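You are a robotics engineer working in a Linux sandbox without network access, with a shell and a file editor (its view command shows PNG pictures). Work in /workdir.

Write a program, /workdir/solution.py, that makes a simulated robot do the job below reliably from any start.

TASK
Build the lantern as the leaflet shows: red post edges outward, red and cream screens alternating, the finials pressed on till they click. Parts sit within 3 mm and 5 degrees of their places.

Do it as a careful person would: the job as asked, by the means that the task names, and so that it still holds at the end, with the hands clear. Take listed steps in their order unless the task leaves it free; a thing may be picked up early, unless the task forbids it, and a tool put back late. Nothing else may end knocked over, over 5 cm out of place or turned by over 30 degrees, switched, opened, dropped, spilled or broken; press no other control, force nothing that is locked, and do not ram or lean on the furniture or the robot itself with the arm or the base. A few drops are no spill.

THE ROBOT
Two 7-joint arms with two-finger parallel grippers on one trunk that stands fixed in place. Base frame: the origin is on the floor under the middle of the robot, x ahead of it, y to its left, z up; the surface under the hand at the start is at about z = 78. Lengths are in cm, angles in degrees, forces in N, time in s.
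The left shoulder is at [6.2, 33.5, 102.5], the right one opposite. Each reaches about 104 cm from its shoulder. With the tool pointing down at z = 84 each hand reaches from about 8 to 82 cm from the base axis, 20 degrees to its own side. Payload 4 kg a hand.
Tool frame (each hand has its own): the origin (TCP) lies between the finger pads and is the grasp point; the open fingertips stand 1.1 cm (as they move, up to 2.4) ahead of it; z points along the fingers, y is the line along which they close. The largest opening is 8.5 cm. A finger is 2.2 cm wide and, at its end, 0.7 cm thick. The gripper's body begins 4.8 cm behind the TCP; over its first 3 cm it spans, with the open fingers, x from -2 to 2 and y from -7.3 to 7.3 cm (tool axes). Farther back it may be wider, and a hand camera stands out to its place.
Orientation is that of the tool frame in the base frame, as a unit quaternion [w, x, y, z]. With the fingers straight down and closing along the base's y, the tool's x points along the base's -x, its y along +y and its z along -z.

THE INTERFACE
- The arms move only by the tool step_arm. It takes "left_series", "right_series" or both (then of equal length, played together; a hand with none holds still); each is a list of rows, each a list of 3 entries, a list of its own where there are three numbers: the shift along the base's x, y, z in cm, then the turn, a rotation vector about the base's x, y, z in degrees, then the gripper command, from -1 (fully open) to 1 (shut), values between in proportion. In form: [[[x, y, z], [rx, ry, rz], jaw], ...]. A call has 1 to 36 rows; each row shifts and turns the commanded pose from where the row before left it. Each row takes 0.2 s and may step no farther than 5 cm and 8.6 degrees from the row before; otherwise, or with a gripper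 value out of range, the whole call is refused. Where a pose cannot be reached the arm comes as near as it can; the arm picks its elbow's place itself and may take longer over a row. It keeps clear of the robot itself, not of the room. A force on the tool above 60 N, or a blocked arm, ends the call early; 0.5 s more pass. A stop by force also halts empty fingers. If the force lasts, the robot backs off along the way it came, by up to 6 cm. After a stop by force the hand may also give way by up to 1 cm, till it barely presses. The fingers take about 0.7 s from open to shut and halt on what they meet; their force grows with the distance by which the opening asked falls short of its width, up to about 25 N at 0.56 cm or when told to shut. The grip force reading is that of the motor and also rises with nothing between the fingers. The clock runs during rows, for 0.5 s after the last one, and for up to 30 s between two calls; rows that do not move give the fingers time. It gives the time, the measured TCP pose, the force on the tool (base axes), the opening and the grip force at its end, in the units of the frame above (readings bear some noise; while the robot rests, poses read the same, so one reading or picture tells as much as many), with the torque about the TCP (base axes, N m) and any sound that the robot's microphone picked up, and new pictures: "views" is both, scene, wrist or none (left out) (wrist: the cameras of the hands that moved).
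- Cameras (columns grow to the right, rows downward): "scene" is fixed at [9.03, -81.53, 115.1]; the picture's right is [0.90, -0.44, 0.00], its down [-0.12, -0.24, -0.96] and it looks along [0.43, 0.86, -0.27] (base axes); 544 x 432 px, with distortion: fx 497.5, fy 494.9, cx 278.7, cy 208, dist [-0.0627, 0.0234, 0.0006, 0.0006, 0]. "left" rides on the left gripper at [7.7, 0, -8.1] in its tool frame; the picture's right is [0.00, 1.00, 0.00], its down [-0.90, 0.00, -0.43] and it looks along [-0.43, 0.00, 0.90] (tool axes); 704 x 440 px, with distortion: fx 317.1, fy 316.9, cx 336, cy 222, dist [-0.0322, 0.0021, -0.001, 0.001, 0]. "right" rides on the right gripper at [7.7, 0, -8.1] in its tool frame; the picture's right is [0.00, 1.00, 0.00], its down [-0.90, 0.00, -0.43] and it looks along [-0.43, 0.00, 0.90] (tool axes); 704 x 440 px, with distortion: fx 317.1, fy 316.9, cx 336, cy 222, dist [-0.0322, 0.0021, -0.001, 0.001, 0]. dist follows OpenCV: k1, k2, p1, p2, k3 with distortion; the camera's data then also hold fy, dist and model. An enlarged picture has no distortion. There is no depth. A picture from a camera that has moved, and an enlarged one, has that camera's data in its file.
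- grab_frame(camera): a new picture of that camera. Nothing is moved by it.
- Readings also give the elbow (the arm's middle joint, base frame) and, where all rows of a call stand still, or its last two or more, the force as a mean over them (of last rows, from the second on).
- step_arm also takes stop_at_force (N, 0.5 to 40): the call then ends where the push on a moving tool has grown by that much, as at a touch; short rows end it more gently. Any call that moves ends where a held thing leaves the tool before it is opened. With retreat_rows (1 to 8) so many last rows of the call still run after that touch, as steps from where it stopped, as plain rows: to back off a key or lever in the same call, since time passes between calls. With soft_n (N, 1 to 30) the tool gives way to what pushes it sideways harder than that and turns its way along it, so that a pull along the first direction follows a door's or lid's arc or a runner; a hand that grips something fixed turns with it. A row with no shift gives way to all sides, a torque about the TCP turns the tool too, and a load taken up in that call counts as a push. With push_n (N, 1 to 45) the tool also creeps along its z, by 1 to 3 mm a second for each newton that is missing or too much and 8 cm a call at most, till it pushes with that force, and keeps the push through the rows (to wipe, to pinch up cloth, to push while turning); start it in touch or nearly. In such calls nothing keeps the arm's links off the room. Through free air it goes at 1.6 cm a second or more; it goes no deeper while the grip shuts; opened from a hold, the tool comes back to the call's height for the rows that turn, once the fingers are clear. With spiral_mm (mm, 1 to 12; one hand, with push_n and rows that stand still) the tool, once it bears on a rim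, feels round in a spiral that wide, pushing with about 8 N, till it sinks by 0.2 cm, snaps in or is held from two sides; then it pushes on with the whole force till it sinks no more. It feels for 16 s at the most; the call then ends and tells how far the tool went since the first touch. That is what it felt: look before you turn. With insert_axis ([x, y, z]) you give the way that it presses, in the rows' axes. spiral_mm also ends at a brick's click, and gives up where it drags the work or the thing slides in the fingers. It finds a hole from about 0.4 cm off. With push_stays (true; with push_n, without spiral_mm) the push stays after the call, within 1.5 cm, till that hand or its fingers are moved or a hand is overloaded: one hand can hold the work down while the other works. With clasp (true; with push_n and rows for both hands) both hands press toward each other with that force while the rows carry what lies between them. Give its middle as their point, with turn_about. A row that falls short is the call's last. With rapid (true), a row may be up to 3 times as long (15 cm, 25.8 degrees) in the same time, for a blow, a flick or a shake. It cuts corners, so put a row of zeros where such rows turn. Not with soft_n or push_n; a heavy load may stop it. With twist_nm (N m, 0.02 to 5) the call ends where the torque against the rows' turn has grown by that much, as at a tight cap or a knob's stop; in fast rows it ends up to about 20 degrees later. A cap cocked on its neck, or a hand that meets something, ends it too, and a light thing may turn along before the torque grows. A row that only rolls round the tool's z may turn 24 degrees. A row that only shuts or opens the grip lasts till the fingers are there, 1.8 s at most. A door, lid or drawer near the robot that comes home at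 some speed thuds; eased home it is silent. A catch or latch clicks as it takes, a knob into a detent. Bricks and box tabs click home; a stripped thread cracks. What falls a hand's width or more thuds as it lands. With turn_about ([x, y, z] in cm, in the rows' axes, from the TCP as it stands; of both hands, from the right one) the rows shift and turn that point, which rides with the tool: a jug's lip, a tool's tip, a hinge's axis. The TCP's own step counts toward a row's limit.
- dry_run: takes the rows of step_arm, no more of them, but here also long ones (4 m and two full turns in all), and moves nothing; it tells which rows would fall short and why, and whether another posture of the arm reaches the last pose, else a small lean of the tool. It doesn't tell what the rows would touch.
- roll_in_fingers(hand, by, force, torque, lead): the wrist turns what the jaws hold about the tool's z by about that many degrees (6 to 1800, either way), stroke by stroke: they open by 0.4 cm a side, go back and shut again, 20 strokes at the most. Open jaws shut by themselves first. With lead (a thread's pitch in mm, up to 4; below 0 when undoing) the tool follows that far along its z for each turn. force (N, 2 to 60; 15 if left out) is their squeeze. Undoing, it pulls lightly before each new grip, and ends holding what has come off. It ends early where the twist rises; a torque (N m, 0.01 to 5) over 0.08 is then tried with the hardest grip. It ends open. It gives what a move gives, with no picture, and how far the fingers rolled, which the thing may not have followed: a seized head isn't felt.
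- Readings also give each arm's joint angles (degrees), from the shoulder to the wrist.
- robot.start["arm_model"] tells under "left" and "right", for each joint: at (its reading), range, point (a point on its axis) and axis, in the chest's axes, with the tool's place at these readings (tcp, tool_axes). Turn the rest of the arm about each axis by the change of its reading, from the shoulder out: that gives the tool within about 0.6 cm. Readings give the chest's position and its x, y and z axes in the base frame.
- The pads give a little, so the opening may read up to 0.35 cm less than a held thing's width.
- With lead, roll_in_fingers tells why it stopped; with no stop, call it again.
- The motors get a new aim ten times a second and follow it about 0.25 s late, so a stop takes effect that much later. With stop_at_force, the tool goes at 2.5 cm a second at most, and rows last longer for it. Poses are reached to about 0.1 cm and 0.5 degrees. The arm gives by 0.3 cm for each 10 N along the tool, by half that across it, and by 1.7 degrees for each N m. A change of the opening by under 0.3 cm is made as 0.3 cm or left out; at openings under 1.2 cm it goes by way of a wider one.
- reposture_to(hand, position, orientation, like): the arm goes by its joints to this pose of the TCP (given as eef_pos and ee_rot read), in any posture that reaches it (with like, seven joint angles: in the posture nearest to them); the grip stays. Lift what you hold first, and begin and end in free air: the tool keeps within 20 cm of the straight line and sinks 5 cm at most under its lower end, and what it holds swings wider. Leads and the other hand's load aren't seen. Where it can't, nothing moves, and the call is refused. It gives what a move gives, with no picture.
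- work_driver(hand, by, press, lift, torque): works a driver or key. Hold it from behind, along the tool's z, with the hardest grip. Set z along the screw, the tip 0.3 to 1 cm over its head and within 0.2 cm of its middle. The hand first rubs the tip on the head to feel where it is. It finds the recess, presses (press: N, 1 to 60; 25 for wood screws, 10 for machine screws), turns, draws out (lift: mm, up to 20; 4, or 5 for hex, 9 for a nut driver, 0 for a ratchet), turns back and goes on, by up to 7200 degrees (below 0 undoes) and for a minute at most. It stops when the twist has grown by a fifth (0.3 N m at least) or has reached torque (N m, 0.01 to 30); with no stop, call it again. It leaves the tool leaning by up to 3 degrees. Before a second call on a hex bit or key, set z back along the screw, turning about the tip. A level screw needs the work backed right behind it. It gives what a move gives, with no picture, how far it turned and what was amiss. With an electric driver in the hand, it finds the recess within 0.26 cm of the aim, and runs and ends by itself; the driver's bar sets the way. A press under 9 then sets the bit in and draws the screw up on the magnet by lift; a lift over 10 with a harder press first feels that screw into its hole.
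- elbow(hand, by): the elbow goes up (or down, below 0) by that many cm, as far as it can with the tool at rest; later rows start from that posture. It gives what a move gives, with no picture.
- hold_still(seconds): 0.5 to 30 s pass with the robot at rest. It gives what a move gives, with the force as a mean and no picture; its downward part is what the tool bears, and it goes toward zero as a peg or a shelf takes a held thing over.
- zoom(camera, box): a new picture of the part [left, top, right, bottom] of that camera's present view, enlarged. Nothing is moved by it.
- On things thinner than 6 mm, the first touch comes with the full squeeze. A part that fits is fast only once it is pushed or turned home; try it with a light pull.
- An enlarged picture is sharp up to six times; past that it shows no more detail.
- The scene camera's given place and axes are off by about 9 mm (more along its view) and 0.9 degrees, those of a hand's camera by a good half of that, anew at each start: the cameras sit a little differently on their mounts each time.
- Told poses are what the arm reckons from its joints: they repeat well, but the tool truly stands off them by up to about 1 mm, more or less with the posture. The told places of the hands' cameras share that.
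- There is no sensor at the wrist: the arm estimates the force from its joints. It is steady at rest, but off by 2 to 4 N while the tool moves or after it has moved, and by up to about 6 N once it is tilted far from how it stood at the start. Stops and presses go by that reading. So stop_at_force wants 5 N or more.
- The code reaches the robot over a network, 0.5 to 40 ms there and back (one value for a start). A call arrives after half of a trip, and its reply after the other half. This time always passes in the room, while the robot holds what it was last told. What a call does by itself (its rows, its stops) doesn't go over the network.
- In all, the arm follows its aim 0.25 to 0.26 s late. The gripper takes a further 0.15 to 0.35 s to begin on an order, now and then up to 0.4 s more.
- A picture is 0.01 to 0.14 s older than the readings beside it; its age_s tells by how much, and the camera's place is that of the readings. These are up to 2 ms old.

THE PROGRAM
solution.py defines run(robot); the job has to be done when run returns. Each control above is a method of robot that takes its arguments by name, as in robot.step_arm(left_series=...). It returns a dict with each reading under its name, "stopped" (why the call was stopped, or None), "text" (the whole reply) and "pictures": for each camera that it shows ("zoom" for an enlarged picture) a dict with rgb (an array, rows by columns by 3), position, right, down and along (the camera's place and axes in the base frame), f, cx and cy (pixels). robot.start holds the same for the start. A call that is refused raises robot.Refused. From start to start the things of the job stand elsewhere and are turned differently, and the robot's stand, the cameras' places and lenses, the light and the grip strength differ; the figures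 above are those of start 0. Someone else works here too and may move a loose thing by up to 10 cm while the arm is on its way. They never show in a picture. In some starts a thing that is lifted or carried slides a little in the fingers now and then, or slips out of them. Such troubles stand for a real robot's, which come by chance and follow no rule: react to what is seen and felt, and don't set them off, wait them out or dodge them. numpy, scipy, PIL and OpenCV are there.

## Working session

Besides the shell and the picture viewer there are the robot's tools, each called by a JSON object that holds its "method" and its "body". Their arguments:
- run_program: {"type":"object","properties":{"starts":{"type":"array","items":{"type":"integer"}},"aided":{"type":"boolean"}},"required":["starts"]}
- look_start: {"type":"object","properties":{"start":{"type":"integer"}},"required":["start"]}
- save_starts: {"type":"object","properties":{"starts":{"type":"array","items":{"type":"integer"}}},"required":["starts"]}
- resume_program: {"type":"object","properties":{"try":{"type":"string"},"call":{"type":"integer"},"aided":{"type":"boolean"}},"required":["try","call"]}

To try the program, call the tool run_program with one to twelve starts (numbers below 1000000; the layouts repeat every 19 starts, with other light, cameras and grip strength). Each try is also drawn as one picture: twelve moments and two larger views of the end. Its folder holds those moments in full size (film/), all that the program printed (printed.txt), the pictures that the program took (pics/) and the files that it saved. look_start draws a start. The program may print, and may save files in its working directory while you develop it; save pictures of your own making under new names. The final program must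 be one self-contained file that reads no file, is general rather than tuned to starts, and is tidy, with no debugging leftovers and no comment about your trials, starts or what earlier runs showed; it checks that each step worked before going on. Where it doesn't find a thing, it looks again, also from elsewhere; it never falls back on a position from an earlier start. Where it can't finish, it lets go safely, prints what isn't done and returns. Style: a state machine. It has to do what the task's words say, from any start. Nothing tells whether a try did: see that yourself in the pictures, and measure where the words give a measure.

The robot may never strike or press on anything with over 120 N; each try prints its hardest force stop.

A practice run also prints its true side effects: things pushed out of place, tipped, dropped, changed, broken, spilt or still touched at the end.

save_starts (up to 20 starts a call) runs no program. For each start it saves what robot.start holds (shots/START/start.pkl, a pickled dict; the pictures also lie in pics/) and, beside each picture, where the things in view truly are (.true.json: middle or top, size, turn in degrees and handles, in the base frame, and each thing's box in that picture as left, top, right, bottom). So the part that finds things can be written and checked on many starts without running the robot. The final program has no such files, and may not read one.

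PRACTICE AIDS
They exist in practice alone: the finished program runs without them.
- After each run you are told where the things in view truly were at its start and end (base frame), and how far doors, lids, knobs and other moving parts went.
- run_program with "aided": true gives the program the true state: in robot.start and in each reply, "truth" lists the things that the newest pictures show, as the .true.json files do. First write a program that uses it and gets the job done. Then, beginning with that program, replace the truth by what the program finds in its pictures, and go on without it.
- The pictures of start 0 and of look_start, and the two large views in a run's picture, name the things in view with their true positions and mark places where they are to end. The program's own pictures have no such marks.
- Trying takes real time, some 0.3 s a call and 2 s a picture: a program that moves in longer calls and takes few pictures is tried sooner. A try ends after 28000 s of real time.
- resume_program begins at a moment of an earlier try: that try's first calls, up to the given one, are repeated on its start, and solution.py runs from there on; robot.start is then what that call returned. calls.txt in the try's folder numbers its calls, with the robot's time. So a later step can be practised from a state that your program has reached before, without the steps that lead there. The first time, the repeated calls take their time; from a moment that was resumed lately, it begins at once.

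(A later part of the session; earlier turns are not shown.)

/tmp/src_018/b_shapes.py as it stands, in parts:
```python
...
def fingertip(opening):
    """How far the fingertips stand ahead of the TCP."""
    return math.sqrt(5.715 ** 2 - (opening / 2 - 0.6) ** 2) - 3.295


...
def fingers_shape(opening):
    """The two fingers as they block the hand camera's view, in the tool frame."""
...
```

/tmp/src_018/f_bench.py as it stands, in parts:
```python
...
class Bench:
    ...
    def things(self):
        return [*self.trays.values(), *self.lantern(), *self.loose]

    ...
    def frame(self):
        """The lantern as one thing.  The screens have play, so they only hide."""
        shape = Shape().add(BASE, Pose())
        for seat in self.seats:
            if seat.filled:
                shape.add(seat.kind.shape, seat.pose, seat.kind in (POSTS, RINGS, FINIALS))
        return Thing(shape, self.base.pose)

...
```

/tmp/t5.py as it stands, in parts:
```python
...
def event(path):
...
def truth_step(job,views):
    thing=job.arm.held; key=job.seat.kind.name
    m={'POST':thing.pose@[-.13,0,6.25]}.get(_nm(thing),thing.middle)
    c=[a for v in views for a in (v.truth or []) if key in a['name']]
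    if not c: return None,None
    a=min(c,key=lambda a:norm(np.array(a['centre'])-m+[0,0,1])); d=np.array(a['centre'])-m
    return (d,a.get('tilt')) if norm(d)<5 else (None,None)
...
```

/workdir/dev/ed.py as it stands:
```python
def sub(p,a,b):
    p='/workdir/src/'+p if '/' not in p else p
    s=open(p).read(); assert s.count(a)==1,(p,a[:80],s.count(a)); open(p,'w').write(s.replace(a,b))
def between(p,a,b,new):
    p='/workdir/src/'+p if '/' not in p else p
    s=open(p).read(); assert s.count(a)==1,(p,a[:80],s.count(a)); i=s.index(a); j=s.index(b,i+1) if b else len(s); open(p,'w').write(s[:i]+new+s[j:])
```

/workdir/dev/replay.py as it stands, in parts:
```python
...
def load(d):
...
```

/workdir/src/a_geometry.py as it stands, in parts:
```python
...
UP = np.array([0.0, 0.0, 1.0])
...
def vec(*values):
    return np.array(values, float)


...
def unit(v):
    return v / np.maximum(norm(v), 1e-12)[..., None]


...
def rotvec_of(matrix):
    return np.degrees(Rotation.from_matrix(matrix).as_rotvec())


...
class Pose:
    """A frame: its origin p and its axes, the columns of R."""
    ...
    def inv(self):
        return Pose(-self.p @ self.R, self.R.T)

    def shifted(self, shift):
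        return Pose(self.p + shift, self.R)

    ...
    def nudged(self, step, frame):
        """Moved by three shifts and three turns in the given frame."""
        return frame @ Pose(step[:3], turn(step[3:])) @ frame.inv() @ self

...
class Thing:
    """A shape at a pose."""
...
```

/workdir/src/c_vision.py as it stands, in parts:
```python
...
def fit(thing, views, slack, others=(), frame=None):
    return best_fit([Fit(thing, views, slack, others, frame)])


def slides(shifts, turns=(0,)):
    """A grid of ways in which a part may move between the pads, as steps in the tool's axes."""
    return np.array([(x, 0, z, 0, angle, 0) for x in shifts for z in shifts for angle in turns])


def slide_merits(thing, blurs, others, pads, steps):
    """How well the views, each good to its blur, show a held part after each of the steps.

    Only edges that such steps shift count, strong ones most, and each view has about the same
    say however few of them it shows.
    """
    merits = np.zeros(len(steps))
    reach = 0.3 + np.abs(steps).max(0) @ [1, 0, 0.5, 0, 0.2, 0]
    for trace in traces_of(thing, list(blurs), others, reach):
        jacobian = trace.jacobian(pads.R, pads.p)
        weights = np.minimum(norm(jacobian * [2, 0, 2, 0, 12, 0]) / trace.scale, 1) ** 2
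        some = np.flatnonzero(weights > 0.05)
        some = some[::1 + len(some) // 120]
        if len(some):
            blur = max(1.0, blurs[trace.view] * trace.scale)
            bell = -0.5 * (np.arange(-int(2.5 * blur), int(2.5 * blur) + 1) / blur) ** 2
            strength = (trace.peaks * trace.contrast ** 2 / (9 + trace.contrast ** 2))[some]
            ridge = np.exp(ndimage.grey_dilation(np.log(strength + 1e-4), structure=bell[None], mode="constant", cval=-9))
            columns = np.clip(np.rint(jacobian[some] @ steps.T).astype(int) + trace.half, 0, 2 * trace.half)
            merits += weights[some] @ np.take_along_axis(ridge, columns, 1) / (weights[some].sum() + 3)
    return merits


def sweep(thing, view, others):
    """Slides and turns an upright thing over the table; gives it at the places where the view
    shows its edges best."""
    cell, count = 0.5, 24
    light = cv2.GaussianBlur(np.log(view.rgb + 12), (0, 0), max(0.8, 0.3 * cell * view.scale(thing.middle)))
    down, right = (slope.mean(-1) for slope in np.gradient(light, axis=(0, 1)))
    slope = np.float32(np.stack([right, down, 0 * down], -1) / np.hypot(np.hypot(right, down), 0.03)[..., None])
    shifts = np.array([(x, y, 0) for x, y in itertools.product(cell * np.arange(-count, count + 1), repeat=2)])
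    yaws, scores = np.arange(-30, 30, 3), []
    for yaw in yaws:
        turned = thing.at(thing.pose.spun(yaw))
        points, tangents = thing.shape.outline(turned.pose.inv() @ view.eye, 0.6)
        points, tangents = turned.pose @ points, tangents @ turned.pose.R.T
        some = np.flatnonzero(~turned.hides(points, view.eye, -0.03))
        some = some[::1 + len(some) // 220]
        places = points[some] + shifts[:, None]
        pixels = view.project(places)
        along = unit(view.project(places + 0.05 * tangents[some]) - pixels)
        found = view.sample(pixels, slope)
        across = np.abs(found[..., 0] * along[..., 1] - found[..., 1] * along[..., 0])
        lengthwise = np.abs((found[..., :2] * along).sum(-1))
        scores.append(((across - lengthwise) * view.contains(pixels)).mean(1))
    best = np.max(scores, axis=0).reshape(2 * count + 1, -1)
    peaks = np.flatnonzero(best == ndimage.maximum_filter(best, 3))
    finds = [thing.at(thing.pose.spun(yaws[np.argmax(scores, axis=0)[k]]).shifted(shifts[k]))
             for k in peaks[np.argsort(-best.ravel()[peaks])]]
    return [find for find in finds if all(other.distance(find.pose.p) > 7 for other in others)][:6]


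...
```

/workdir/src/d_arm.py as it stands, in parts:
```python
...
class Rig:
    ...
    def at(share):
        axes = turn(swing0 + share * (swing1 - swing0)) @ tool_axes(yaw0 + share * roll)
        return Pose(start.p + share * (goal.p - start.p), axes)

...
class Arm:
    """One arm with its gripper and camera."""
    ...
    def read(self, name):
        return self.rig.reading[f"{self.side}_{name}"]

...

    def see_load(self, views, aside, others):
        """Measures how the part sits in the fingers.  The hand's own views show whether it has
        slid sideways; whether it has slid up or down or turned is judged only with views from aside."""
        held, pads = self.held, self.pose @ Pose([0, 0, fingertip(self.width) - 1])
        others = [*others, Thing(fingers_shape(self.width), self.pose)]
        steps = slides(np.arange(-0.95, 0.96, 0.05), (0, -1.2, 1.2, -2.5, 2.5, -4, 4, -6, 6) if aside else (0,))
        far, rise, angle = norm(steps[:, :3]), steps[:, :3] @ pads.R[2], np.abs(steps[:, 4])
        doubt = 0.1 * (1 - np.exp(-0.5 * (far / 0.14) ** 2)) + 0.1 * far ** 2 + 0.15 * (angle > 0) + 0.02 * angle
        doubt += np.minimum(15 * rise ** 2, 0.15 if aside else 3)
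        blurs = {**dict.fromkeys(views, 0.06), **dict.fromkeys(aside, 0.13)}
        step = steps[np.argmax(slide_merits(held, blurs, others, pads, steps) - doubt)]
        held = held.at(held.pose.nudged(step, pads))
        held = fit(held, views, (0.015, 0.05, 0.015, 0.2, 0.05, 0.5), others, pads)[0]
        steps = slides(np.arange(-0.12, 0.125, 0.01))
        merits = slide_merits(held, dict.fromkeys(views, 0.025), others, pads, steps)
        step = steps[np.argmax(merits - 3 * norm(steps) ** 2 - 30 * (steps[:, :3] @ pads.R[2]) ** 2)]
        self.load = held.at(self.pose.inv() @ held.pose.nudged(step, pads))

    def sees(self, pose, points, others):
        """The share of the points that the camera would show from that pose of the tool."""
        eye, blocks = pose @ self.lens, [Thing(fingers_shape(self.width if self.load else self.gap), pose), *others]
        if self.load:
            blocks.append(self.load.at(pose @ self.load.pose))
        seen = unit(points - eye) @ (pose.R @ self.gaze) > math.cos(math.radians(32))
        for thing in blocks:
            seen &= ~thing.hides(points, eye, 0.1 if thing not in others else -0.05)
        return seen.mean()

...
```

```bash
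cd /workdir; python3 - <<'E'
exec(open('/workdir/dev/ed.py').read())
between('c_vision.py','def slides(shifts','def slide_merits','''def slides(sideways, down=(0,), turns=(0,)):
    """A grid of ways in which a part may move between the pads, as steps in the pads' frame."""
    return np.array([(x, 0, z, 0, angle, 0) for x in sideways for z in down for angle in turns], float)


def oddness(sideways):
    """What speaks against so much of a slide before any picture is seen."""
    return 0.1 * (1 - np.exp(-0.5 * (sideways / 0.14) ** 2)) + 0.1 * sideways ** 2


''')
sub('c_vision.py','''def sweep(thing, view, others):''','''def find_slip(thing, blurs, others, pads, drops, turning):
    """Where a held part has slipped to, and how far down that is.

    drops are the likely falls, each with what speaks against it.  Any other fall, or a turn,
    has to show much better than all of those.
    """
    local = slides(np.arange(-0.9, 0.91, 0.05), np.arange(-0.5, 0.49, 0.1), range(-3, 4) if turning else (0,))
    finds = []
    for fall, angle in itertools.product(np.arange(-0.5, 4, 1), range(-21, 22, 7) if turning else (0,)):
        anchor = thing.pose.shifted(fall * pads.axis).nudged(vec(0, 0, 0, 0, angle, 0), pads)
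        falls, angles = fall + local[:, 2], np.abs(angle + local[:, 4])
        merits = slide_merits(thing.at(anchor), blurs, others, pads, local) - oddness(local[:, 0])
        odd = merits - 0.14 - (angles > 0) * np.maximum(0.12, 0.4 - 0.08 * angles)
        finds.append((odd.max(), anchor.nudged(local[odd.argmax()], pads), falls[odd.argmax()]))
        for drop, doubt in drops.items():
            like = np.where((np.abs(falls - drop) < 0.6) & (angles == 0), merits - doubt, -9)
            finds.append((like.max(), thing.pose.shifted(drop * pads.axis), drop))
    _, pose, fall = max(finds, key=lambda each: each[0])
    return thing.at(pose), fall


def sweep(thing, view, others):''')
between('d_arm.py','    def see_load(self','    def sees(self','''    def see_load(self, taken, views, aside, others, drops, turning):
        """Measures how the part has moved in the fingers since it was taken; gives its fall.

        The hand's own views show a slide sideways; a fall or a turn is judged only with views from aside.
        """
        closing = self.pose.R[:, 1]
        level = unit(np.cross(UP, closing))
        pads = Pose(self.pose @ [0, 0, fingertip(self.width) - 1], np.column_stack([level, closing, np.cross(level, closing)]))
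        held, others = taken.at(self.pose @ taken.pose), [*others, Thing(fingers_shape(self.width), self.pose)]
        blurs = {**dict.fromkeys(views, 0.06), **dict.fromkeys(aside, 0.13)}
        if aside:
            held, fall = find_slip(held, blurs, others, pads, drops, turning)
        else:
            fall = min(drops, key=drops.get)
            held = held.at(held.pose.shifted(fall * pads.axis))
        if fall < 0.7 and not turning:
            blurs = dict.fromkeys(views, 0.06)
        steps = slides(np.arange(-0.95, 0.96, 0.05))
        step = steps[np.argmax(slide_merits(held, blurs, others, pads, steps) - oddness(steps[:, 0]))]
        held = fit(held.at(held.pose.nudged(step, pads)), views, (0.015, 0.05, 0.015, 0.2, 0.05, 0.5), others, pads)[0]
        steps = slides(np.arange(-0.12, 0.125, 0.01))
        merits = slide_merits(held, dict.fromkeys(views, 0.025), others, pads, steps)
        self.load = held.at(self.pose.inv() @ held.pose.nudged(steps[np.argmax(merits - 3 * steps[:, 0] ** 2)], pads))
        return fall

''')
E
cat > /tmp/t8.py <<'E'
import sys; B=sys.argv[1:]; sys.argv=['x']
exec(open('/tmp/t5.py').read())
import time
raw=[c.cell_contents for c in Arm.see_load.__closure__ if getattr(c.cell_contents,'__name__','')=='see_load'][0]
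out={}
for path in sorted(glob.glob('/tmp/ev/*.pkl'))[int(B[0])::2]:
    job,own,aside=event(path); arm=job.arm; d,t=truth_step(job,own+aside)
    if d is None or not aside: continue
    y=arm.pose.R[:,1]; x=unit(np.cross(y,-UP)); R=np.column_stack([x,y,np.cross(x,y)]); m0=arm.held.middle; row=[]
    for turning in (False,True):
        t0=time.time(); fall=raw(arm,job.taken,own,aside,job.bench.things(),{0.:0.},turning)
        row.append(np.r_[(arm.held.middle-m0-d)@R,rotvec_of(arm.load.pose.R@job.taken.pose.R.T)[1],fall,time.time()-t0])
    out[path[8:-4]]=(d@R,t,np.array(row))
pickle.dump(out,open('/tmp/m%s.pkl'%B[0],'wb'))
E
cat > /tmp/t9.py <<'E'
import pickle,numpy as np
np.set_printoptions(precision=2,suppress=True,linewidth=200)
o={**pickle.load(open('/tmp/m0.pkl','rb')),**pickle.load(open('/tmp/m1.pkl','rb'))}
for k in sorted(o,key=lambda k:k.split('_')[-1]+k):
    d,t,r=o[k]
    if d[2]>.45 or t>2 or np.abs(r[:,4]).max()>.1 or np.abs(r[:,3]).max()>.5: print('%-22s true u%5.2f d%5.2f t%2d | '%(k[9:],d[0],d[2],t),' | '.join('eu%5.2f ed%5.2f r%5.1f'%(a[0],a[2],a[3]) for a in r))
for kind in ('post','screen','candle'):
    a=np.array([o[k][2] for k in o if kind in k and o[k][0][2]<.45 and o[k][1]<3]); print(kind,len(a),np.percentile(a[:,:,0],[0,10,50,90,100],axis=0).T.tolist().__repr__()[:0],np.percentile(a[:,:,0],[0,10,50,90,100],axis=0).T.ravel(),a[:,:,5].mean(0))
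E
python3 /tmp/t8.py 0 & python3 /tmp/t8.py 1; wait; python3 /tmp/t9.py
```

```text
25_090_candle          true u 0.28 d 0.90 t 0 |  eu-0.18 ed-0.89 r  0.0 | eu-0.18 ed-0.89 r  0.0
25_100_candle          true u 0.27 d 0.89 t 0 |  eu-0.17 ed-0.88 r  0.0 | eu-0.17 ed-0.88 r  0.0
25_109_candle          true u 0.35 d 0.86 t 0 |  eu-0.26 ed-0.86 r -0.0 | eu-0.26 ed-0.86 r -0.0
25_118_candle          true u 0.30 d 0.88 t 0 |  eu-0.22 ed-0.88 r  0.0 | eu-0.22 ed-0.88 r  0.0
25_127_candle          true u 0.26 d 0.90 t 1 |  eu-0.19 ed-0.90 r -0.0 | eu-0.19 ed-0.90 r -0.0
25_136_candle          true u 0.30 d 0.96 t 1 |  eu-0.20 ed-0.96 r  0.0 | eu-0.20 ed-0.96 r  0.0
25_146_candle          true u 0.40 d 0.85 t 1 |  eu-0.14 ed 0.06 r  0.0 | eu-0.14 ed 0.06 r  0.0
25_156_candle          true u 0.39 d 0.89 t 0 |  eu-0.14 ed 0.01 r  0.0 | eu-0.14 ed 0.01 r  0.0
11_187_post            true u 0.09 d 2.32 t 0 |  eu-0.07 ed-0.02 r  0.0 | eu-0.07 ed-0.02 r  0.0
11_213_post            true u 0.11 d 1.90 t 0 |  eu-0.04 ed 0.00 r  0.0 | eu-0.04 ed 0.00 r  0.0
11_239_post            true u 0.04 d 1.00 t 0 |  eu 0.29 ed-1.00 r -0.0 | eu 0.28 ed-1.00 r  0.0
12_083_post            true u 0.04 d 1.90 t 1 |  eu-0.08 ed 0.10 r -0.0 | eu-0.08 ed 0.10 r -0.0
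17_235_post            true u 0.11 d 1.95 t 0 |  eu-0.02 ed-0.25 r -0.0 | eu-0.02 ed-0.25 r -0.0
17_245_post            true u 0.12 d 1.93 t 0 |  eu-0.02 ed-0.13 r -0.0 | eu-0.02 ed-0.13 r -0.0
17_255_post            true u 0.06 d 1.93 t 0 |  eu-0.00 ed-0.13 r -0.0 | eu-0.00 ed-0.13 r -0.0
17_264_post            true u 0.11 d 1.91 t 1 |  eu 0.12 ed-0.31 r  0.0 | eu 0.12 ed-0.31 r  0.0
20_204_post            true u 0.03 d 1.51 t 0 |  eu 0.02 ed-0.11 r  0.0 | eu 0.02 ed-0.11 r  0.0
21_082_post            true u 0.20 d 2.34 t 0 |  eu-0.15 ed-0.04 r  0.0 | eu-0.15 ed-0.04 r  0.0
21_106_post            true u 0.16 d-0.51 t 0 |  eu-0.09 ed-0.19 r  0.0 | eu-0.09 ed-0.19 r  0.0
21_171_post            true u 0.04 d 2.41 t 0 |  eu 0.13 ed-0.31 r  0.0 | eu 0.13 ed-0.31 r  0.0
23_083_post            true u-0.04 d 1.60 t 1 |  eu 0.11 ed-0.10 r  0.0 | eu 0.11 ed-0.10 r  0.0
23_110_post            true u 0.06 d 2.67 t 0 |  eu-0.02 ed-0.07 r -0.0 | eu-0.02 ed-0.07 r -0.0
23_137_post            true u 0.01 d 1.67 t 0 |  eu-0.04 ed 0.03 r  0.0 | eu-0.04 ed 0.03 r  0.0
23_163_post            true u 0.11 d 2.29 t 0 |  eu 0.01 ed-0.08 r  0.0 | eu 0.01 ed-0.08 r  0.0
24_085_post            true u 0.08 d 1.65 t 1 |  eu-0.10 ed 0.05 r  0.0 | eu-0.10 ed 0.05 r  0.0
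24_134_post            true u 0.11 d 1.82 t 1 |  eu-0.13 ed-0.02 r  0.0 | eu-0.13 ed-0.02 r  0.0
24_181_post            true u 0.06 d 3.12 t 0 |  eu-0.03 ed-0.12 r  0.0 | eu-0.03 ed-0.12 r  0.0
11_310_screen          true u 0.06 d 2.41 t 0 |  eu-0.09 ed-0.02 r -0.0 | eu-0.09 ed-0.02 r -0.0
11_376_screen          true u 0.13 d-0.06 t 0 |  eu-0.14 ed 0.06 r  0.0 | eu-2.85 ed-0.03 r-12.0
12_218_screen          true u-0.25 d 1.43 t 0 |  eu-0.13 ed 0.07 r -0.0 | eu-0.13 ed 0.07 r -0.0
12_246_screen          true u-0.03 d 2.44 t 0 |  eu 0.12 ed-0.54 r  0.0 | eu 0.12 ed-0.54 r  0.0
16_256_screen          true u 0.06 d 0.55 t 0 |  eu 0.23 ed-0.55 r  0.0 | eu 0.08 ed-0.54 r  0.0
16_338_screen          true u-0.15 d 0.29 t 0 |  eu-0.07 ed-0.29 r -0.0 | eu-1.24 ed 0.67 r-18.0
20_276_screen          true u 0.02 d 2.60 t 0 |  eu-0.09 ed 0.10 r  0.0 | eu-1.59 ed-2.80 r-22.0
20_302_screen          true u-0.02 d 1.98 t 0 |  eu-0.03 ed-0.08 r -0.0 | eu-0.03 ed-0.08 r -0.0
20_349_screen          true u 0.07 d-0.01 t 0 |  eu-0.13 ed 0.01 r  0.0 | eu-1.12 ed-0.72 r-22.0
21_241_screen          true u 0.07 d-0.02 t 0 |  eu-0.19 ed 0.02 r  0.0 | eu-4.30 ed 1.55 r-23.0
21_285_screen          true u 0.05 d 2.91 t 0 |  eu-0.04 ed-0.01 r  0.0 | eu-4.60 ed-0.47 r-23.0
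21_309_screen          true u 0.13 d 0.55 t 0 |  eu-0.06 ed-0.55 r  0.0 | eu-0.06 ed-0.55 r  0.0
21_332_screen          true u 0.17 d 2.23 t 0 |  eu 0.08 ed-0.03 r -0.0 | eu-2.22 ed-3.26 r-19.0
21_344_screen          true u 1.09 d 1.95 t11 |  eu-1.11 ed-1.95 r  0.0 | eu 0.06 ed-0.66 r 11.0
21_353_screen          true u 1.94 d 1.48 t21 |  eu-2.01 ed-1.48 r  0.0 | eu-4.15 ed-1.46 r-19.0
21_362_screen          true u 2.73 d 0.94 t32 |  eu-2.83 ed-0.94 r -0.0 | eu-4.58 ed-1.97 r-19.0
21_371_screen          true u 2.77 d 0.88 t33 |  eu-2.77 ed-0.88 r  0.0 | eu-4.71 ed-2.01 r-19.0
21_380_screen          true u 3.22 d 0.24 t41 |  eu-3.27 ed-0.24 r  0.0 | eu-5.39 ed-0.22 r-19.0
23_350_screen          true u 0.01 d 2.68 t 0 |  eu-0.03 ed 0.01 r  0.0 | eu-2.17 ed-2.19 r-18.0
23_375_screen          true u-0.05 d-0.01 t 0 |  eu-0.03 ed 0.02 r -0.0 | eu-1.74 ed-0.84 r-18.0
24_253_screen          true u-0.03 d 2.82 t 1 |  eu 0.06 ed-0.02 r -0.0 | eu 0.06 ed-0.02 r -0.0
24_279_screen          true u 0.01 d 2.15 t 0 |  eu-0.09 ed-0.05 r -0.0 | eu-0.09 ed-0.05 r -0.0
24_347_screen          true u 0.02 d 0.03 t 0 |  eu 0.00 ed-0.03 r -0.0 | eu-2.31 ed 1.82 r-13.0
post 32  [-0.17 -0.14 -0.09  0.03  0.24 -0.18 -0.15 -0.09 -0.    0.23] [0.64 3.48]
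screen 30  [-0.19 -0.14 -0.07 -0.02  0.   -4.3  -1.8  -0.09 -0.03 -0.01] [0.46 2.69]
candle 8  [-0.27 -0.27 -0.23 -0.18 -0.17 -0.28 -0.27 -0.23 -0.17 -0.17] [0.49 3.34]
```

```bash
cd /workdir && wc -l src/*.py && cat src/h_job.py
```

```text
   312 src/a_geometry.py
   167 src/b_shapes.py
   383 src/c_vision.py
   390 src/d_arm.py
   258 src/e_parts.py
   291 src/f_bench.py
   111 src/g_plan.py
   493 src/h_job.py
   138 src/z_debug.py
  2543 total
# ------------------------------------------------------------------------------- the job

class State(enum.Enum):
    SURVEY = enum.auto()        # find the trays and the base
    CALIBRATE = enum.auto()     # measure the cameras' mounts
    NEXT = enum.auto()          # what the leaflet asks for next
    CHOOSE = enum.auto()        # which part, and how to take it
    TAKE = enum.auto()
    RELAY = enum.auto()         # lay it down where it can be taken better
    SHIFT = enum.auto()         # draw the base within reach of both arms
    CARRY = enum.auto()
    ALIGN = enum.auto()
    INSERT = enum.auto()
    CHECK = enum.auto()
    PRESS = enum.auto()
    INSPECT = enum.auto()
    RECOVER = enum.auto()
    FINISH = enum.auto()
    DONE = enum.auto()


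TOUCH = 8.0             # the force that counts as a touch
LIGHT_TOUCH = 6.0
MOST_FAILURES = 6       # at one seat
MOST_MISSES = 18        # tries in which a part comes down beside its seat
MOST_SETBACKS = 30
MOST_STATES = 450


class Job:
    """The state machine.  Each state is a method that gives the next state."""

    def __init__(self, robot):
        self.rig = Rig(robot)
        self.arms = {side: Arm(self.rig, side) for side in ("left", "right")}
        self.arm = self.arms["right"]
        self.bench = Bench()
        self.seat = self.part = self.grasp = None
        self.goal = None        # the tool's pose with the held part in its seat
        self.taken = None       # the held part as it was taken, in the tool's frame
        self.sunk = 0.0         # how far it has been felt to have slid down since
        self.askew = False      # whether it has jammed
        self.lost_at = None     # where a part was before it went missing
        self.calibrated = False
        self.setbacks = self.relays = self.shifts = self.inspections = 0

    def run(self):
        state = State.SURVEY
        for count in itertools.count():
            if state is State.DONE:
                break
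            if count > MOST_STATES:
                state = State.FINISH
            try:
                state = getattr(self, state.name.lower())()
            except Setback as setback:
                print(f"{state.name.lower()}: {setback}")
                state = State.RECOVER
        self.report()

    def report(self):
        undone = [f"{seat.name} not in place" for seat in self.bench.seats if not seat.filled]
        undone += ["finial not pressed home" for seat in self.bench.steps[-1] if seat.filled and not seat.pressed]
        print("not done: " + ", ".join(undone) if undone else "the lantern is built")

    # moving about

    def obstacles(self, arm=None):
        hands = [Thing(HAND, other.pose) for other in self.arms.values() if other is not (arm or self.arm)]
        unknown = [] if self.bench.fences else [Thing(UNKNOWN, Pose(TABLE_Z * UP))]
        return self.bench.things() + self.bench.fences + hands + unknown

    def park(self, arm):
        if norm(arm.pose.p - arm.rest.p) > 2:
            poses = [arm.rest.spun(yaw) for yaw in range(0, 360, 30)]
            costs = effort(arm, poses) + [arm.pose.angle_to(pose) / 300 for pose in poses]
            arm.travel(poses[costs.argmin()], self.obstacles(arm))

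    def use(self, side):
        """Gives that arm the room; the other one keeps its camera on the lantern."""
        self.arm, other = self.arms[side], self.arms["left" if side == "right" else "right"]
        if self.calibrated:
            bench = self.bench
            pose = lookout(other, base_place(bench, self.arms).p, bench.things() + bench.fences)
            if norm(other.pose.p - pose.p) > 3 or other.pose.angle_to(pose) > 8:
                if Thing(HAND, pose).distance(self.arm.pose @ self.arm.balls()[:, :3]).min() < 7:
                    self.park(self.arm)
                other.travel(pose, self.obstacles(other), None if other.load else OPEN)
        else:
            self.park(other)
        return self.arm

    def aside(self, point, size):
        """An enlarged picture from the hand that is not at work."""
        return [arm.zoom(point, size) for arm in self.arms.values() if arm is not self.arm]

    def look_at(self, point, distance=36.0, **choices):
        """A picture of the point from above, or None where the arm can't get there."""
        pose = vantage(self.arm, point, distance, self.obstacles(), **choices)
        if pose is None:
            return None
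        self.arm.travel(pose, self.obstacles())
        return self.arm.look()

    def carrier(self):
        return next((arm for arm in self.arms.values() if arm.load), None)

    def in_hand(self):
        arm = self.arm
        return [arm.held, Thing(fingers_shape(arm.width), arm.pose)] if arm.load else []

    def search(self, kind):
        """Looks from place to place till all the parts of that kind are known."""
        bench = self.bench
        left, right, base = bench.trays["left"].pose, bench.trays["right"].pose, bench.base.pose
        places = {"left": [left @ [x, y, 1] for x, y in ((-13, -5), (0, -3), (-13, -22), (-12, 12), (4, -20), (3, 13))],
                  "right": [right @ [x, y, 1] for x, y in ((2, 0), (15, 3), (-3, 18), (14, 20))]}
        tour = [(kind.hand, place) for place in places.pop(kind.hand)] + [(kind.hand, base.p)]
        tour += [(side, place) for side in places for place in places[side]]
        if self.lost_at is not None:
            tour.insert(0, (self.arm.side, np.r_[self.lost_at[:2], TABLE_Z + 1]))
        self.lost_at = None
        for side, place in tour:
            if bench.lacks(kind) > 0 and self.use(side) and self.look_at(place):
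                bench.spot(kind, self.arm)

    def locate_base(self, views):
        """Brings the base's pose up to date; if it isn't there, finds it afresh and breaks off."""
        bench = self.bench
        middle = bench.base.pose.p + bench.top() * UP
        if bench.refit_base(views, self.in_hand()):
            return
        if bench.refit_base(self.aside(middle, 40), self.in_hand()):
            bench.refit_base(views, self.in_hand(), least=0.35)
            return
        for shift in (vec(0, 0, 0), vec(-6, 6, 0), vec(-6, -6, 0)):
            view = self.look_at(middle + shift, 32)
            if view and bench.spot_base(view, self.in_hand()):
                raise Setback("the base had to be found again")
        raise Setback("the base is not to be seen")

    def verify(self, seat, view):
        """Makes sure that the part is in its seat, from other sides if the view leaves a doubt."""
        point = self.bench.seated(seat).pose @ [0, 0, seat.kind.height]
        for yaws in (None, range(0, 180, 20), range(180, 360, 20)):
            view = self.look_at(point, 24, yaws=yaws, tilts=(0, -10)) if yaws else view
            if view and self.bench.is_seated(seat, [view]):
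                return
        seat.filled, self.lost_at = False, point
        raise Setback(f"the {seat.name} is not in its place")

    # getting to know the bench

    def survey(self):
        bench = self.bench
        for side in ("right", "left"):
            self.arm = arm = self.arms[side]
            if arm.is_wound():
                arm.unwind(self.obstacles())
            for x, y in ((47, 22), (60, 20), (38, 18), (50, 32)):
                view = self.look_at(vec(x, y * arm.sign, TABLE_Z), 44, tilts=(-12, -20))
                if view and (side in bench.trays or bench.spot_tray(side, [view])):
                    if (bench.base or bench.spot_base(view)) or side == "right":
                        break
        if len(bench.trays) < 2 or not bench.base:
            raise Setback("the trays and the base are not all to be seen")
        bench.fence_in()
        return State.CALIBRATE

    def calibrate(self):
        bench = self.bench
        bench.loose = []
        for side, kind in (("right", SCREENS), ("left", POSTS)):
            arm, tray = self.use(side), bench.trays[side]
            bench.loose += bench.rack(kind)
            point = tray.pose @ [-6 if side == "left" else 3, 0, 2]
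            outward = azimuth(point - arm.shoulder) + 180
            yaws = [outward + offset for offset in (-135, -45, 45, 135)]
            if wrap(azimuth(-arm.pose.R[:, 0]) - outward) > 0:
                yaws.reverse()
            views = [self.look_at(point, 35, tilts=(0, -10, -20), yaws=[yaw]) for yaw in yaws]
            bench.calibrate(arm, kind, [view for view in views if view])
            bench.refit_base([view for view in views if view])
        self.calibrated = True
        for kind in (CANDLES, FINIALS):
            if kind is FINIALS:
                bench.spot(kind, self.arm)
            self.search(kind)
        return State.NEXT

    # one part after another

    def next(self):
        bench = self.bench
        self.seat = None
        if not any(seat.filled for seat in bench.seats) and self.relays < 6 and self.choose_misplaced():
            return State.TAKE
        for step in bench.steps:
            empty = [seat for seat in step if not seat.filled]
            if empty:
                shoulder = self.arms[empty[0].kind.hand].shoulder
                self.seat = max(empty, key=lambda seat: norm(bench.seated(seat).pose.p - shoulder))
                return State.CHOOSE
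        self.seat = next((seat for seat in bench.steps[-1] if not seat.pressed), None)
        return State.PRESS if self.seat else State.INSPECT

    def choose_misplaced(self):
        """Picks a finial that lies in the base's way or that the lantern would shut in."""
        bench, arm = self.bench, self.arms["left"]
        place = base_place(bench, self.arms)
        way = np.array([pose.p for pose in leg(bench.base.pose, place)])
        for part in bench.parts(FINIALS):
            nearest = norm((way - part.middle)[:, :2]).min()
            blocks = len(way) > 1 and nearest < 12.5
            if blocks or nearest < 18 and not best_take(arm, [part], bench.finished(place))[1]:
                _, self.part, self.grasp = best_take(arm, [part], self.obstacles(arm))
                if self.part:
                    self.use("left")
                    return True
        return False

    def choose(self):
        bench, seat = self.bench, self.seat
        parts = bench.parts(seat.kind, seat.colour)
        if not parts or self.lost_at is not None:
            self.search(seat.kind)
            parts = bench.parts(seat.kind, seat.colour)
        goal = base_place(bench, self.arms) @ seat.pose if seat.kind is CANDLES else bench.seated(seat).pose
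        for side in sorted(self.arms, key=lambda side: side != seat.kind.hand):
            arm = self.arms[side]
            obstacles = [thing for thing in self.obstacles(arm) if thing.shape is not HAND]
            _, self.part, self.grasp = best_take(arm, parts, obstacles, goal, 6 + 10 * seat.relays)
            if self.part:
                self.use(side)
                return State.TAKE
        bench.loose = [part for part in bench.loose if part not in parts]
        raise Setback(f"no {seat.name} can be taken" if parts else f"no {seat.name} is to be seen")

    def take(self):
        arm, bench, grasp, kind = self.arm, self.bench, self.grasp, KIND_OF[self.part.shape]
        planned = self.part.pose @ grasp.tool
        arm.travel(arm.within_reach(planned.backed(STAND_OFF)), self.obstacles(), grasp.gap)
        point, size = kind.focus(self.part)
        views = [arm.look()] + ([arm.zoom(point, size)] if size else [])
        part = bench.confirm(self.part, views, arm.wood)
        if part is None:
            self.lost_at = point
            raise Setback(f"the {kind.name} is not where it was")
        others = [thing for thing in self.obstacles() if thing is not part]
        if taking_cost(arm, part, grasp, others, least=-0.08) >= BARRED:
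            raise Setback(f"the {kind.name} lies otherwise than it seemed")
        pick = part.pose @ grasp.tool
        gate = arm.within_reach(pick.backed(kind.gate))
        arm.move(arm.within_reach(pick.backed(STAND_OFF)), gate)
        short = arm.feel(pick, TOUCH)
        width = arm.set_gap(0) if short < 0.5 else 0
        if not 0.97 * grasp.narrowest - 0.3 < width < 1.03 * grasp.width + 0.3:
            arm.set_gap(grasp.gap)
            arm.move(gate)
            raise Setback(f"the fingers did not get the {kind.name}")
        bench.loose.remove(part)
        self.part, nominal, lies = part, grasp.tool.inv(), arm.pose.inv() @ part.pose
        arm.grasp, arm.width, arm.load = grasp, width, part.at(Pose([lies.p[0], nominal.p[1], lies.p[2]], nominal.R))
        self.goal, self.taken, self.sunk, self.askew = None, arm.load, 0.0, False
        if arm.feel(arm.within_reach(arm.pose.raised(kind.lift)), 25, careful=(0.6, 0)) > 0.5:
            arm.let_go(grasp.gap)
            raise Setback(f"the {kind.name} does not come away")
        return self.onward()

    def onward(self):
        """Where the part in the hand goes."""
        if self.seat is None or not self.grasp.direct:
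            return State.RELAY
        far = norm(base_place(self.bench, self.arms).p - self.bench.base.pose.p) > 0.1
        return State.SHIFT if self.seat.kind is CANDLES and far and self.shifts < 4 else State.CARRY

    def relay(self):
        self.relays += 1
        self.lay_down()
        if self.seat:
            self.seat.relays += 1
            if self.seat.relays > 3:
                raise Setback(f"the {self.seat.name} can't be taken the right way")
        return State.NEXT

    def lay_down(self):
        """Lays a round part on a free place, or any other where it was taken."""
        arm, bench, part = self.use(self.carrier().side), self.bench, self.part
        kind = KIND_OF[part.shape]
        if isinstance(kind, RoundKind):
            later = [thing for thing in bench.things() if thing.shape is not BASE]
            later += bench.fences + bench.finished(base_place(bench, self.arms))
            part = lay_place(arm, self.grasp, part, bench, self.obstacles(), later) or part
        goal = part.pose @ arm.load.pose.inv()
        arm.travel(arm.within_reach(goal.raised(kind.lift)), self.obstacles())
        arm.feel(goal.raised(-0.1), TOUCH)
        bench.loose.append(part)
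        arm.let_go(self.grasp.gap)
        arm.move(arm.within_reach(arm.pose.backed(STAND_OFF)))

    def shift(self):
        """Draws the base along by the shut fingers in its well."""
        self.shifts += 1
        bench = self.bench
        arm = self.use("left" if self.arms["right"].load else "right")
        arm.travel(self.fingers_on(bench.base.pose.p + STAND_OFF * UP), self.obstacles(), 0)
        self.locate_base([arm.look()])
        well, place = bench.base.pose.p, base_place(bench, self.arms).p
        inside, way = Pose(well + (fingertip(0) - 1.1) * UP, arm.pose.R), unit(place - well)
        arm.move(inside.raised(2.2))
        if arm.feel(inside, TOUCH) < 0.3:
            arm.feel(inside.shifted(place - well + 0.8 * way), 30, careful=(1.2, 1.0))
            arm.move(arm.pose.shifted(-0.8 * way))
            bench.base = bench.base.at(bench.base.pose.shifted((arm.pose.p - well) * [1, 1, 0]))
        arm.move(arm.pose.raised(STAND_OFF + 3))
        bench.spot_base(arm.look())
        self.locate_base([arm.latest])
        return self.onward()

    def fingers_on(self, point):
        """An easy pose with the shut fingers straight down and their tips at the point."""
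        arm = self.arm
        poses = [arm.within_reach(Pose(point + fingertip(0) * UP, tool_axes(yaw))) for yaw in range(0, 360, 15)]
        costs = effort(arm, poses) + crowding(clearance(hand_balls(0), poses, self.obstacles()), 0.3, 1.0)
        return poses[np.argmin(costs + [arm.pose.angle_to(pose) / 150 for pose in poses])]

    def carry(self):
        arm = self.use(self.carrier().side)
        seat, obstacles = self.seat, self.obstacles()
        seated = self.bench.seated(seat).pose
        poses, costs = placings(arm, seat.kind, seated, arm.load.pose, self.grasp.gap, obstacles)
        costs += [arm.pose.angle_to(pose) / 400 + sum(pose.angle_to(bad) < 35 for bad in seat.awkward) for pose in poses]
        self.goal = poses[costs.argmin()]
        hover = self.goal.raised(seat.kind.hover).shifted(-seat.kind.stand_back * self.goal.R[:, 0])
        if seat.kind is FINIALS:
            pin = seated @ patch([0, 0], 0.35, seat.kind.entry)
            beside = [hover.shifted(distance * heading(yaw)) for distance in (0, 1, 2.5, 4) for yaw in range(0, 360, 45)]
            hover = max(beside, key=lambda pose: arm.sees(pose, pin, []))
        arm.travel(arm.within_reach(hover), obstacles)
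        return State.ALIGN

    def align(self):
        """Sees how the part sits in the fingers and where its seat is."""
        arm, bench, seat, kind = self.arm, self.bench, self.seat, self.seat.kind
        arm.load = self.taken.at(self.taken.pose.shifted(-self.sunk * arm.pose.R[2]))
        views, aside = [arm.look()], []
        if kind.close_up:
            views.append(arm.zoom((arm.held.pose.p + bench.seated(seat).pose @ [0, 0, kind.entry]) / 2, kind.close_up))
        doubtful = self.askew or seat.misses % 4 == 3
        if doubtful or kind.sag:
            aside = self.aside(arm.held.middle - kind.sag / 2 * UP,
                               np.ptp(arm.held.corners[:, 2]) + kind.sag + 4 + 8 * (kind is RINGS))
        arm.see_load(views, aside if doubtful else [], bench.things())
        self.locate_base(views)
        seated = bench.pinned(seat, views, self.in_hand()) if kind is FINIALS else bench.seated(seat).pose
        tries = max(seat.misses - 1, 0)
        dither = 0.075 * math.sqrt(tries) * heading(137.5 * tries)
        self.goal = kind.nearest_turn(seated, arm.held.pose).shifted(dither) @ arm.load.pose.inv()
        return State.INSERT

    def lower(self, height, force, **manner):
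        """Lowers the part to that height over its seat or till it meets the force; gives its height.

        A small error in the hand's turn is left as it is and made up for at the part's foot.
        """
        arm, goal = self.arm, self.goal
        if arm.aim.angle_to(goal) < 0.6 and arm.pose.angle_to(goal) < 1:
            goal = Pose(goal.p + (goal.R - arm.pose.R) @ arm.load.pose.p, arm.aim.R)
        arm.feel(goal.raised(height), force, **manner)
        return arm.pose.p[2] - goal.p[2]

    def insert(self):
        arm, seat, kind = self.arm, self.seat, self.seat.kind
        clicks, inside = self.rig.clicks, max(kind.entry - 0.9, kind.release)
        arm.move(arm.within_reach(self.goal.raised(kind.hover)))
        self.lower(kind.entry + kind.approach - 0.1, TOUCH)
        height = self.lower(inside, LIGHT_TOUCH, careful=(4, 0), pace=0.15)
        if inside + 0.15 < height and self.ledge() is None:
            height = self.lower(inside, TOUCH, careful=(4, 0), pace=0.15)
        for force in (TOUCH, 2 * TOUCH):
            if kind.release + 0.15 < height < max(inside + 0.15, kind.home) and (force == TOUCH or height > kind.home):
                height = self.lower(kind.release, force, careful=(0.4, 1.4))
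        if height > kind.home:
            return self.withdraw()
        self.locate_base([arm.look()])
        if norm((arm.held.pose.p - self.bench.seated(seat).pose.p)[:2]) > 0.6:
            return self.withdraw()
        seat.filled, seat.pressed = True, self.rig.clicks > clicks
        arm.let_go(self.grasp.gap)
        arm.move(arm.within_reach(arm.pose.backed(STAND_OFF)))
        return State.CHECK

    def ledge(self):
        """How far the part must have slid down if it now bears on its seat's rim or a pin's top;
        None if it is near neither."""
        seat, kind = self.seat, self.seat.kind
        height = (self.arm.pose @ self.taken.pose).p[2] - self.bench.seated(seat).pose.p[2]
        sunk = min((height - level for level in (kind.entry, kind.entry + PIN * (kind is SCREENS))), key=abs)
        return sunk if abs(sunk - self.sunk) < 0.95 else None

    def withdraw(self):
        """Notes what stopped the part and lifts it for another try."""
        arm, seat, sunk = self.arm, self.seat, self.ledge()
        self.sunk, self.askew = (self.sunk, True) if sunk is None else (sunk, self.askew)
        seat.misses += 1
        if seat.misses % 6 == 0:
            seat.awkward.append(self.goal)
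        clear = self.goal.p[2] + seat.kind.entry + seat.kind.approach + max(self.sunk, 0)
        arm.feel(arm.pose.raised(max(clear - arm.pose.p[2], 0.5)), 30, careful=(0.4, 0))
        if seat.misses > MOST_MISSES:
            raise Setback(f"the {seat.name} does not go in")
        return State.CARRY

    def check(self):
        self.verify(self.seat, self.arm.look())
        return State.NEXT

    def press(self):
        """Presses a finial down with the shut fingers till it clicks."""
        bench, seat = self.bench, self.seat

        def top():
            return bench.seated(seat).pose @ [0, 0, FINIAL_HEIGHT]

        arm = self.use("left" if norm((top() - self.arms["left"].shoulder)[:2]) < 65 else "right")
        above = self.fingers_on(top() + 5 * UP)
        arm.travel(above, self.obstacles(), 0)
        self.locate_base([arm.look()])
        self.verify(seat, arm.latest)
        arm.travel(above, self.obstacles())
        home = arm.within_reach(Pose(top() + fingertip(0) * UP, swing(arm.pose.axis, -UP) @ arm.pose.R))
        arm.move(home.raised(1.0))
        clicks = self.rig.clicks
        for force in (22, 36):
            if self.rig.clicks == clicks:
                arm.feel(home.raised(-2.8), force, careful=(0, 4))
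        seat.pressed = self.rig.clicks > clicks
        arm.move(arm.within_reach(home.raised(2.5)))
        if not seat.pressed:
            raise Setback("the finial did not click")
        return State.NEXT

    def inspect(self):
        """Looks the lantern over from three sides; the ring and the finials hold all the rest."""
        bench, arm = self.bench, self.use("left")
        point = bench.base.pose.p + 9 * UP
        outward = azimuth(point - arm.shoulder) + 180
        views = [self.look_at(point, 34, tilts=(10, 0, -10), yaws=[outward + offset]) for offset in (-120, 0, 120)]
        views = [view for view in views if view]
        self.locate_base(views)
        for seat in bench.steps[-2] + bench.steps[-1]:
            seat.filled = bench.is_seated(seat, views)
        self.inspections += 1
        missing = [seat for seat in bench.seats if not seat.filled]
        return State.NEXT if missing and self.inspections < 3 and missing[0].kind is FINIALS else State.FINISH

    # trouble

    def recover(self):
        self.setbacks += 1
        if self.seat:
            self.seat.failures += 1
        if self.setbacks > MOST_SETBACKS or (self.seat.failures if self.seat else 0) > MOST_FAILURES:
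            return State.FINISH
        if not self.calibrated:
            return State.SURVEY if self.setbacks < 4 else State.FINISH
        for arm in self.arms.values():
            if arm.dropped:
                self.lost_at, arm.dropped = arm.dropped.middle, None
        if self.seat and self.goal and self.carrier():
            self.seat.awkward.append(self.goal)
        return self.onward() if self.carrier() else State.NEXT

    def finish(self):
        """Lets go safely and takes the hands away."""
        for step in (self.lay_down, self.set_down_here):
            with contextlib.suppress(Setback):
                if self.carrier():
                    step()
        for arm in (self.arm, *self.arms.values()):
            with contextlib.suppress(Setback):
                self.park(arm)
        return State.DONE

    def set_down_here(self):
        arm = self.carrier()
        arm.feel(arm.pose.raised(TABLE_Z - arm.held.corners[:, 2].min()), TOUCH)
        arm.let_go(arm.grasp.gap)
        arm.move(arm.within_reach(arm.pose.backed(STAND_OFF)))


def run(robot):
    Job(robot).run()
```

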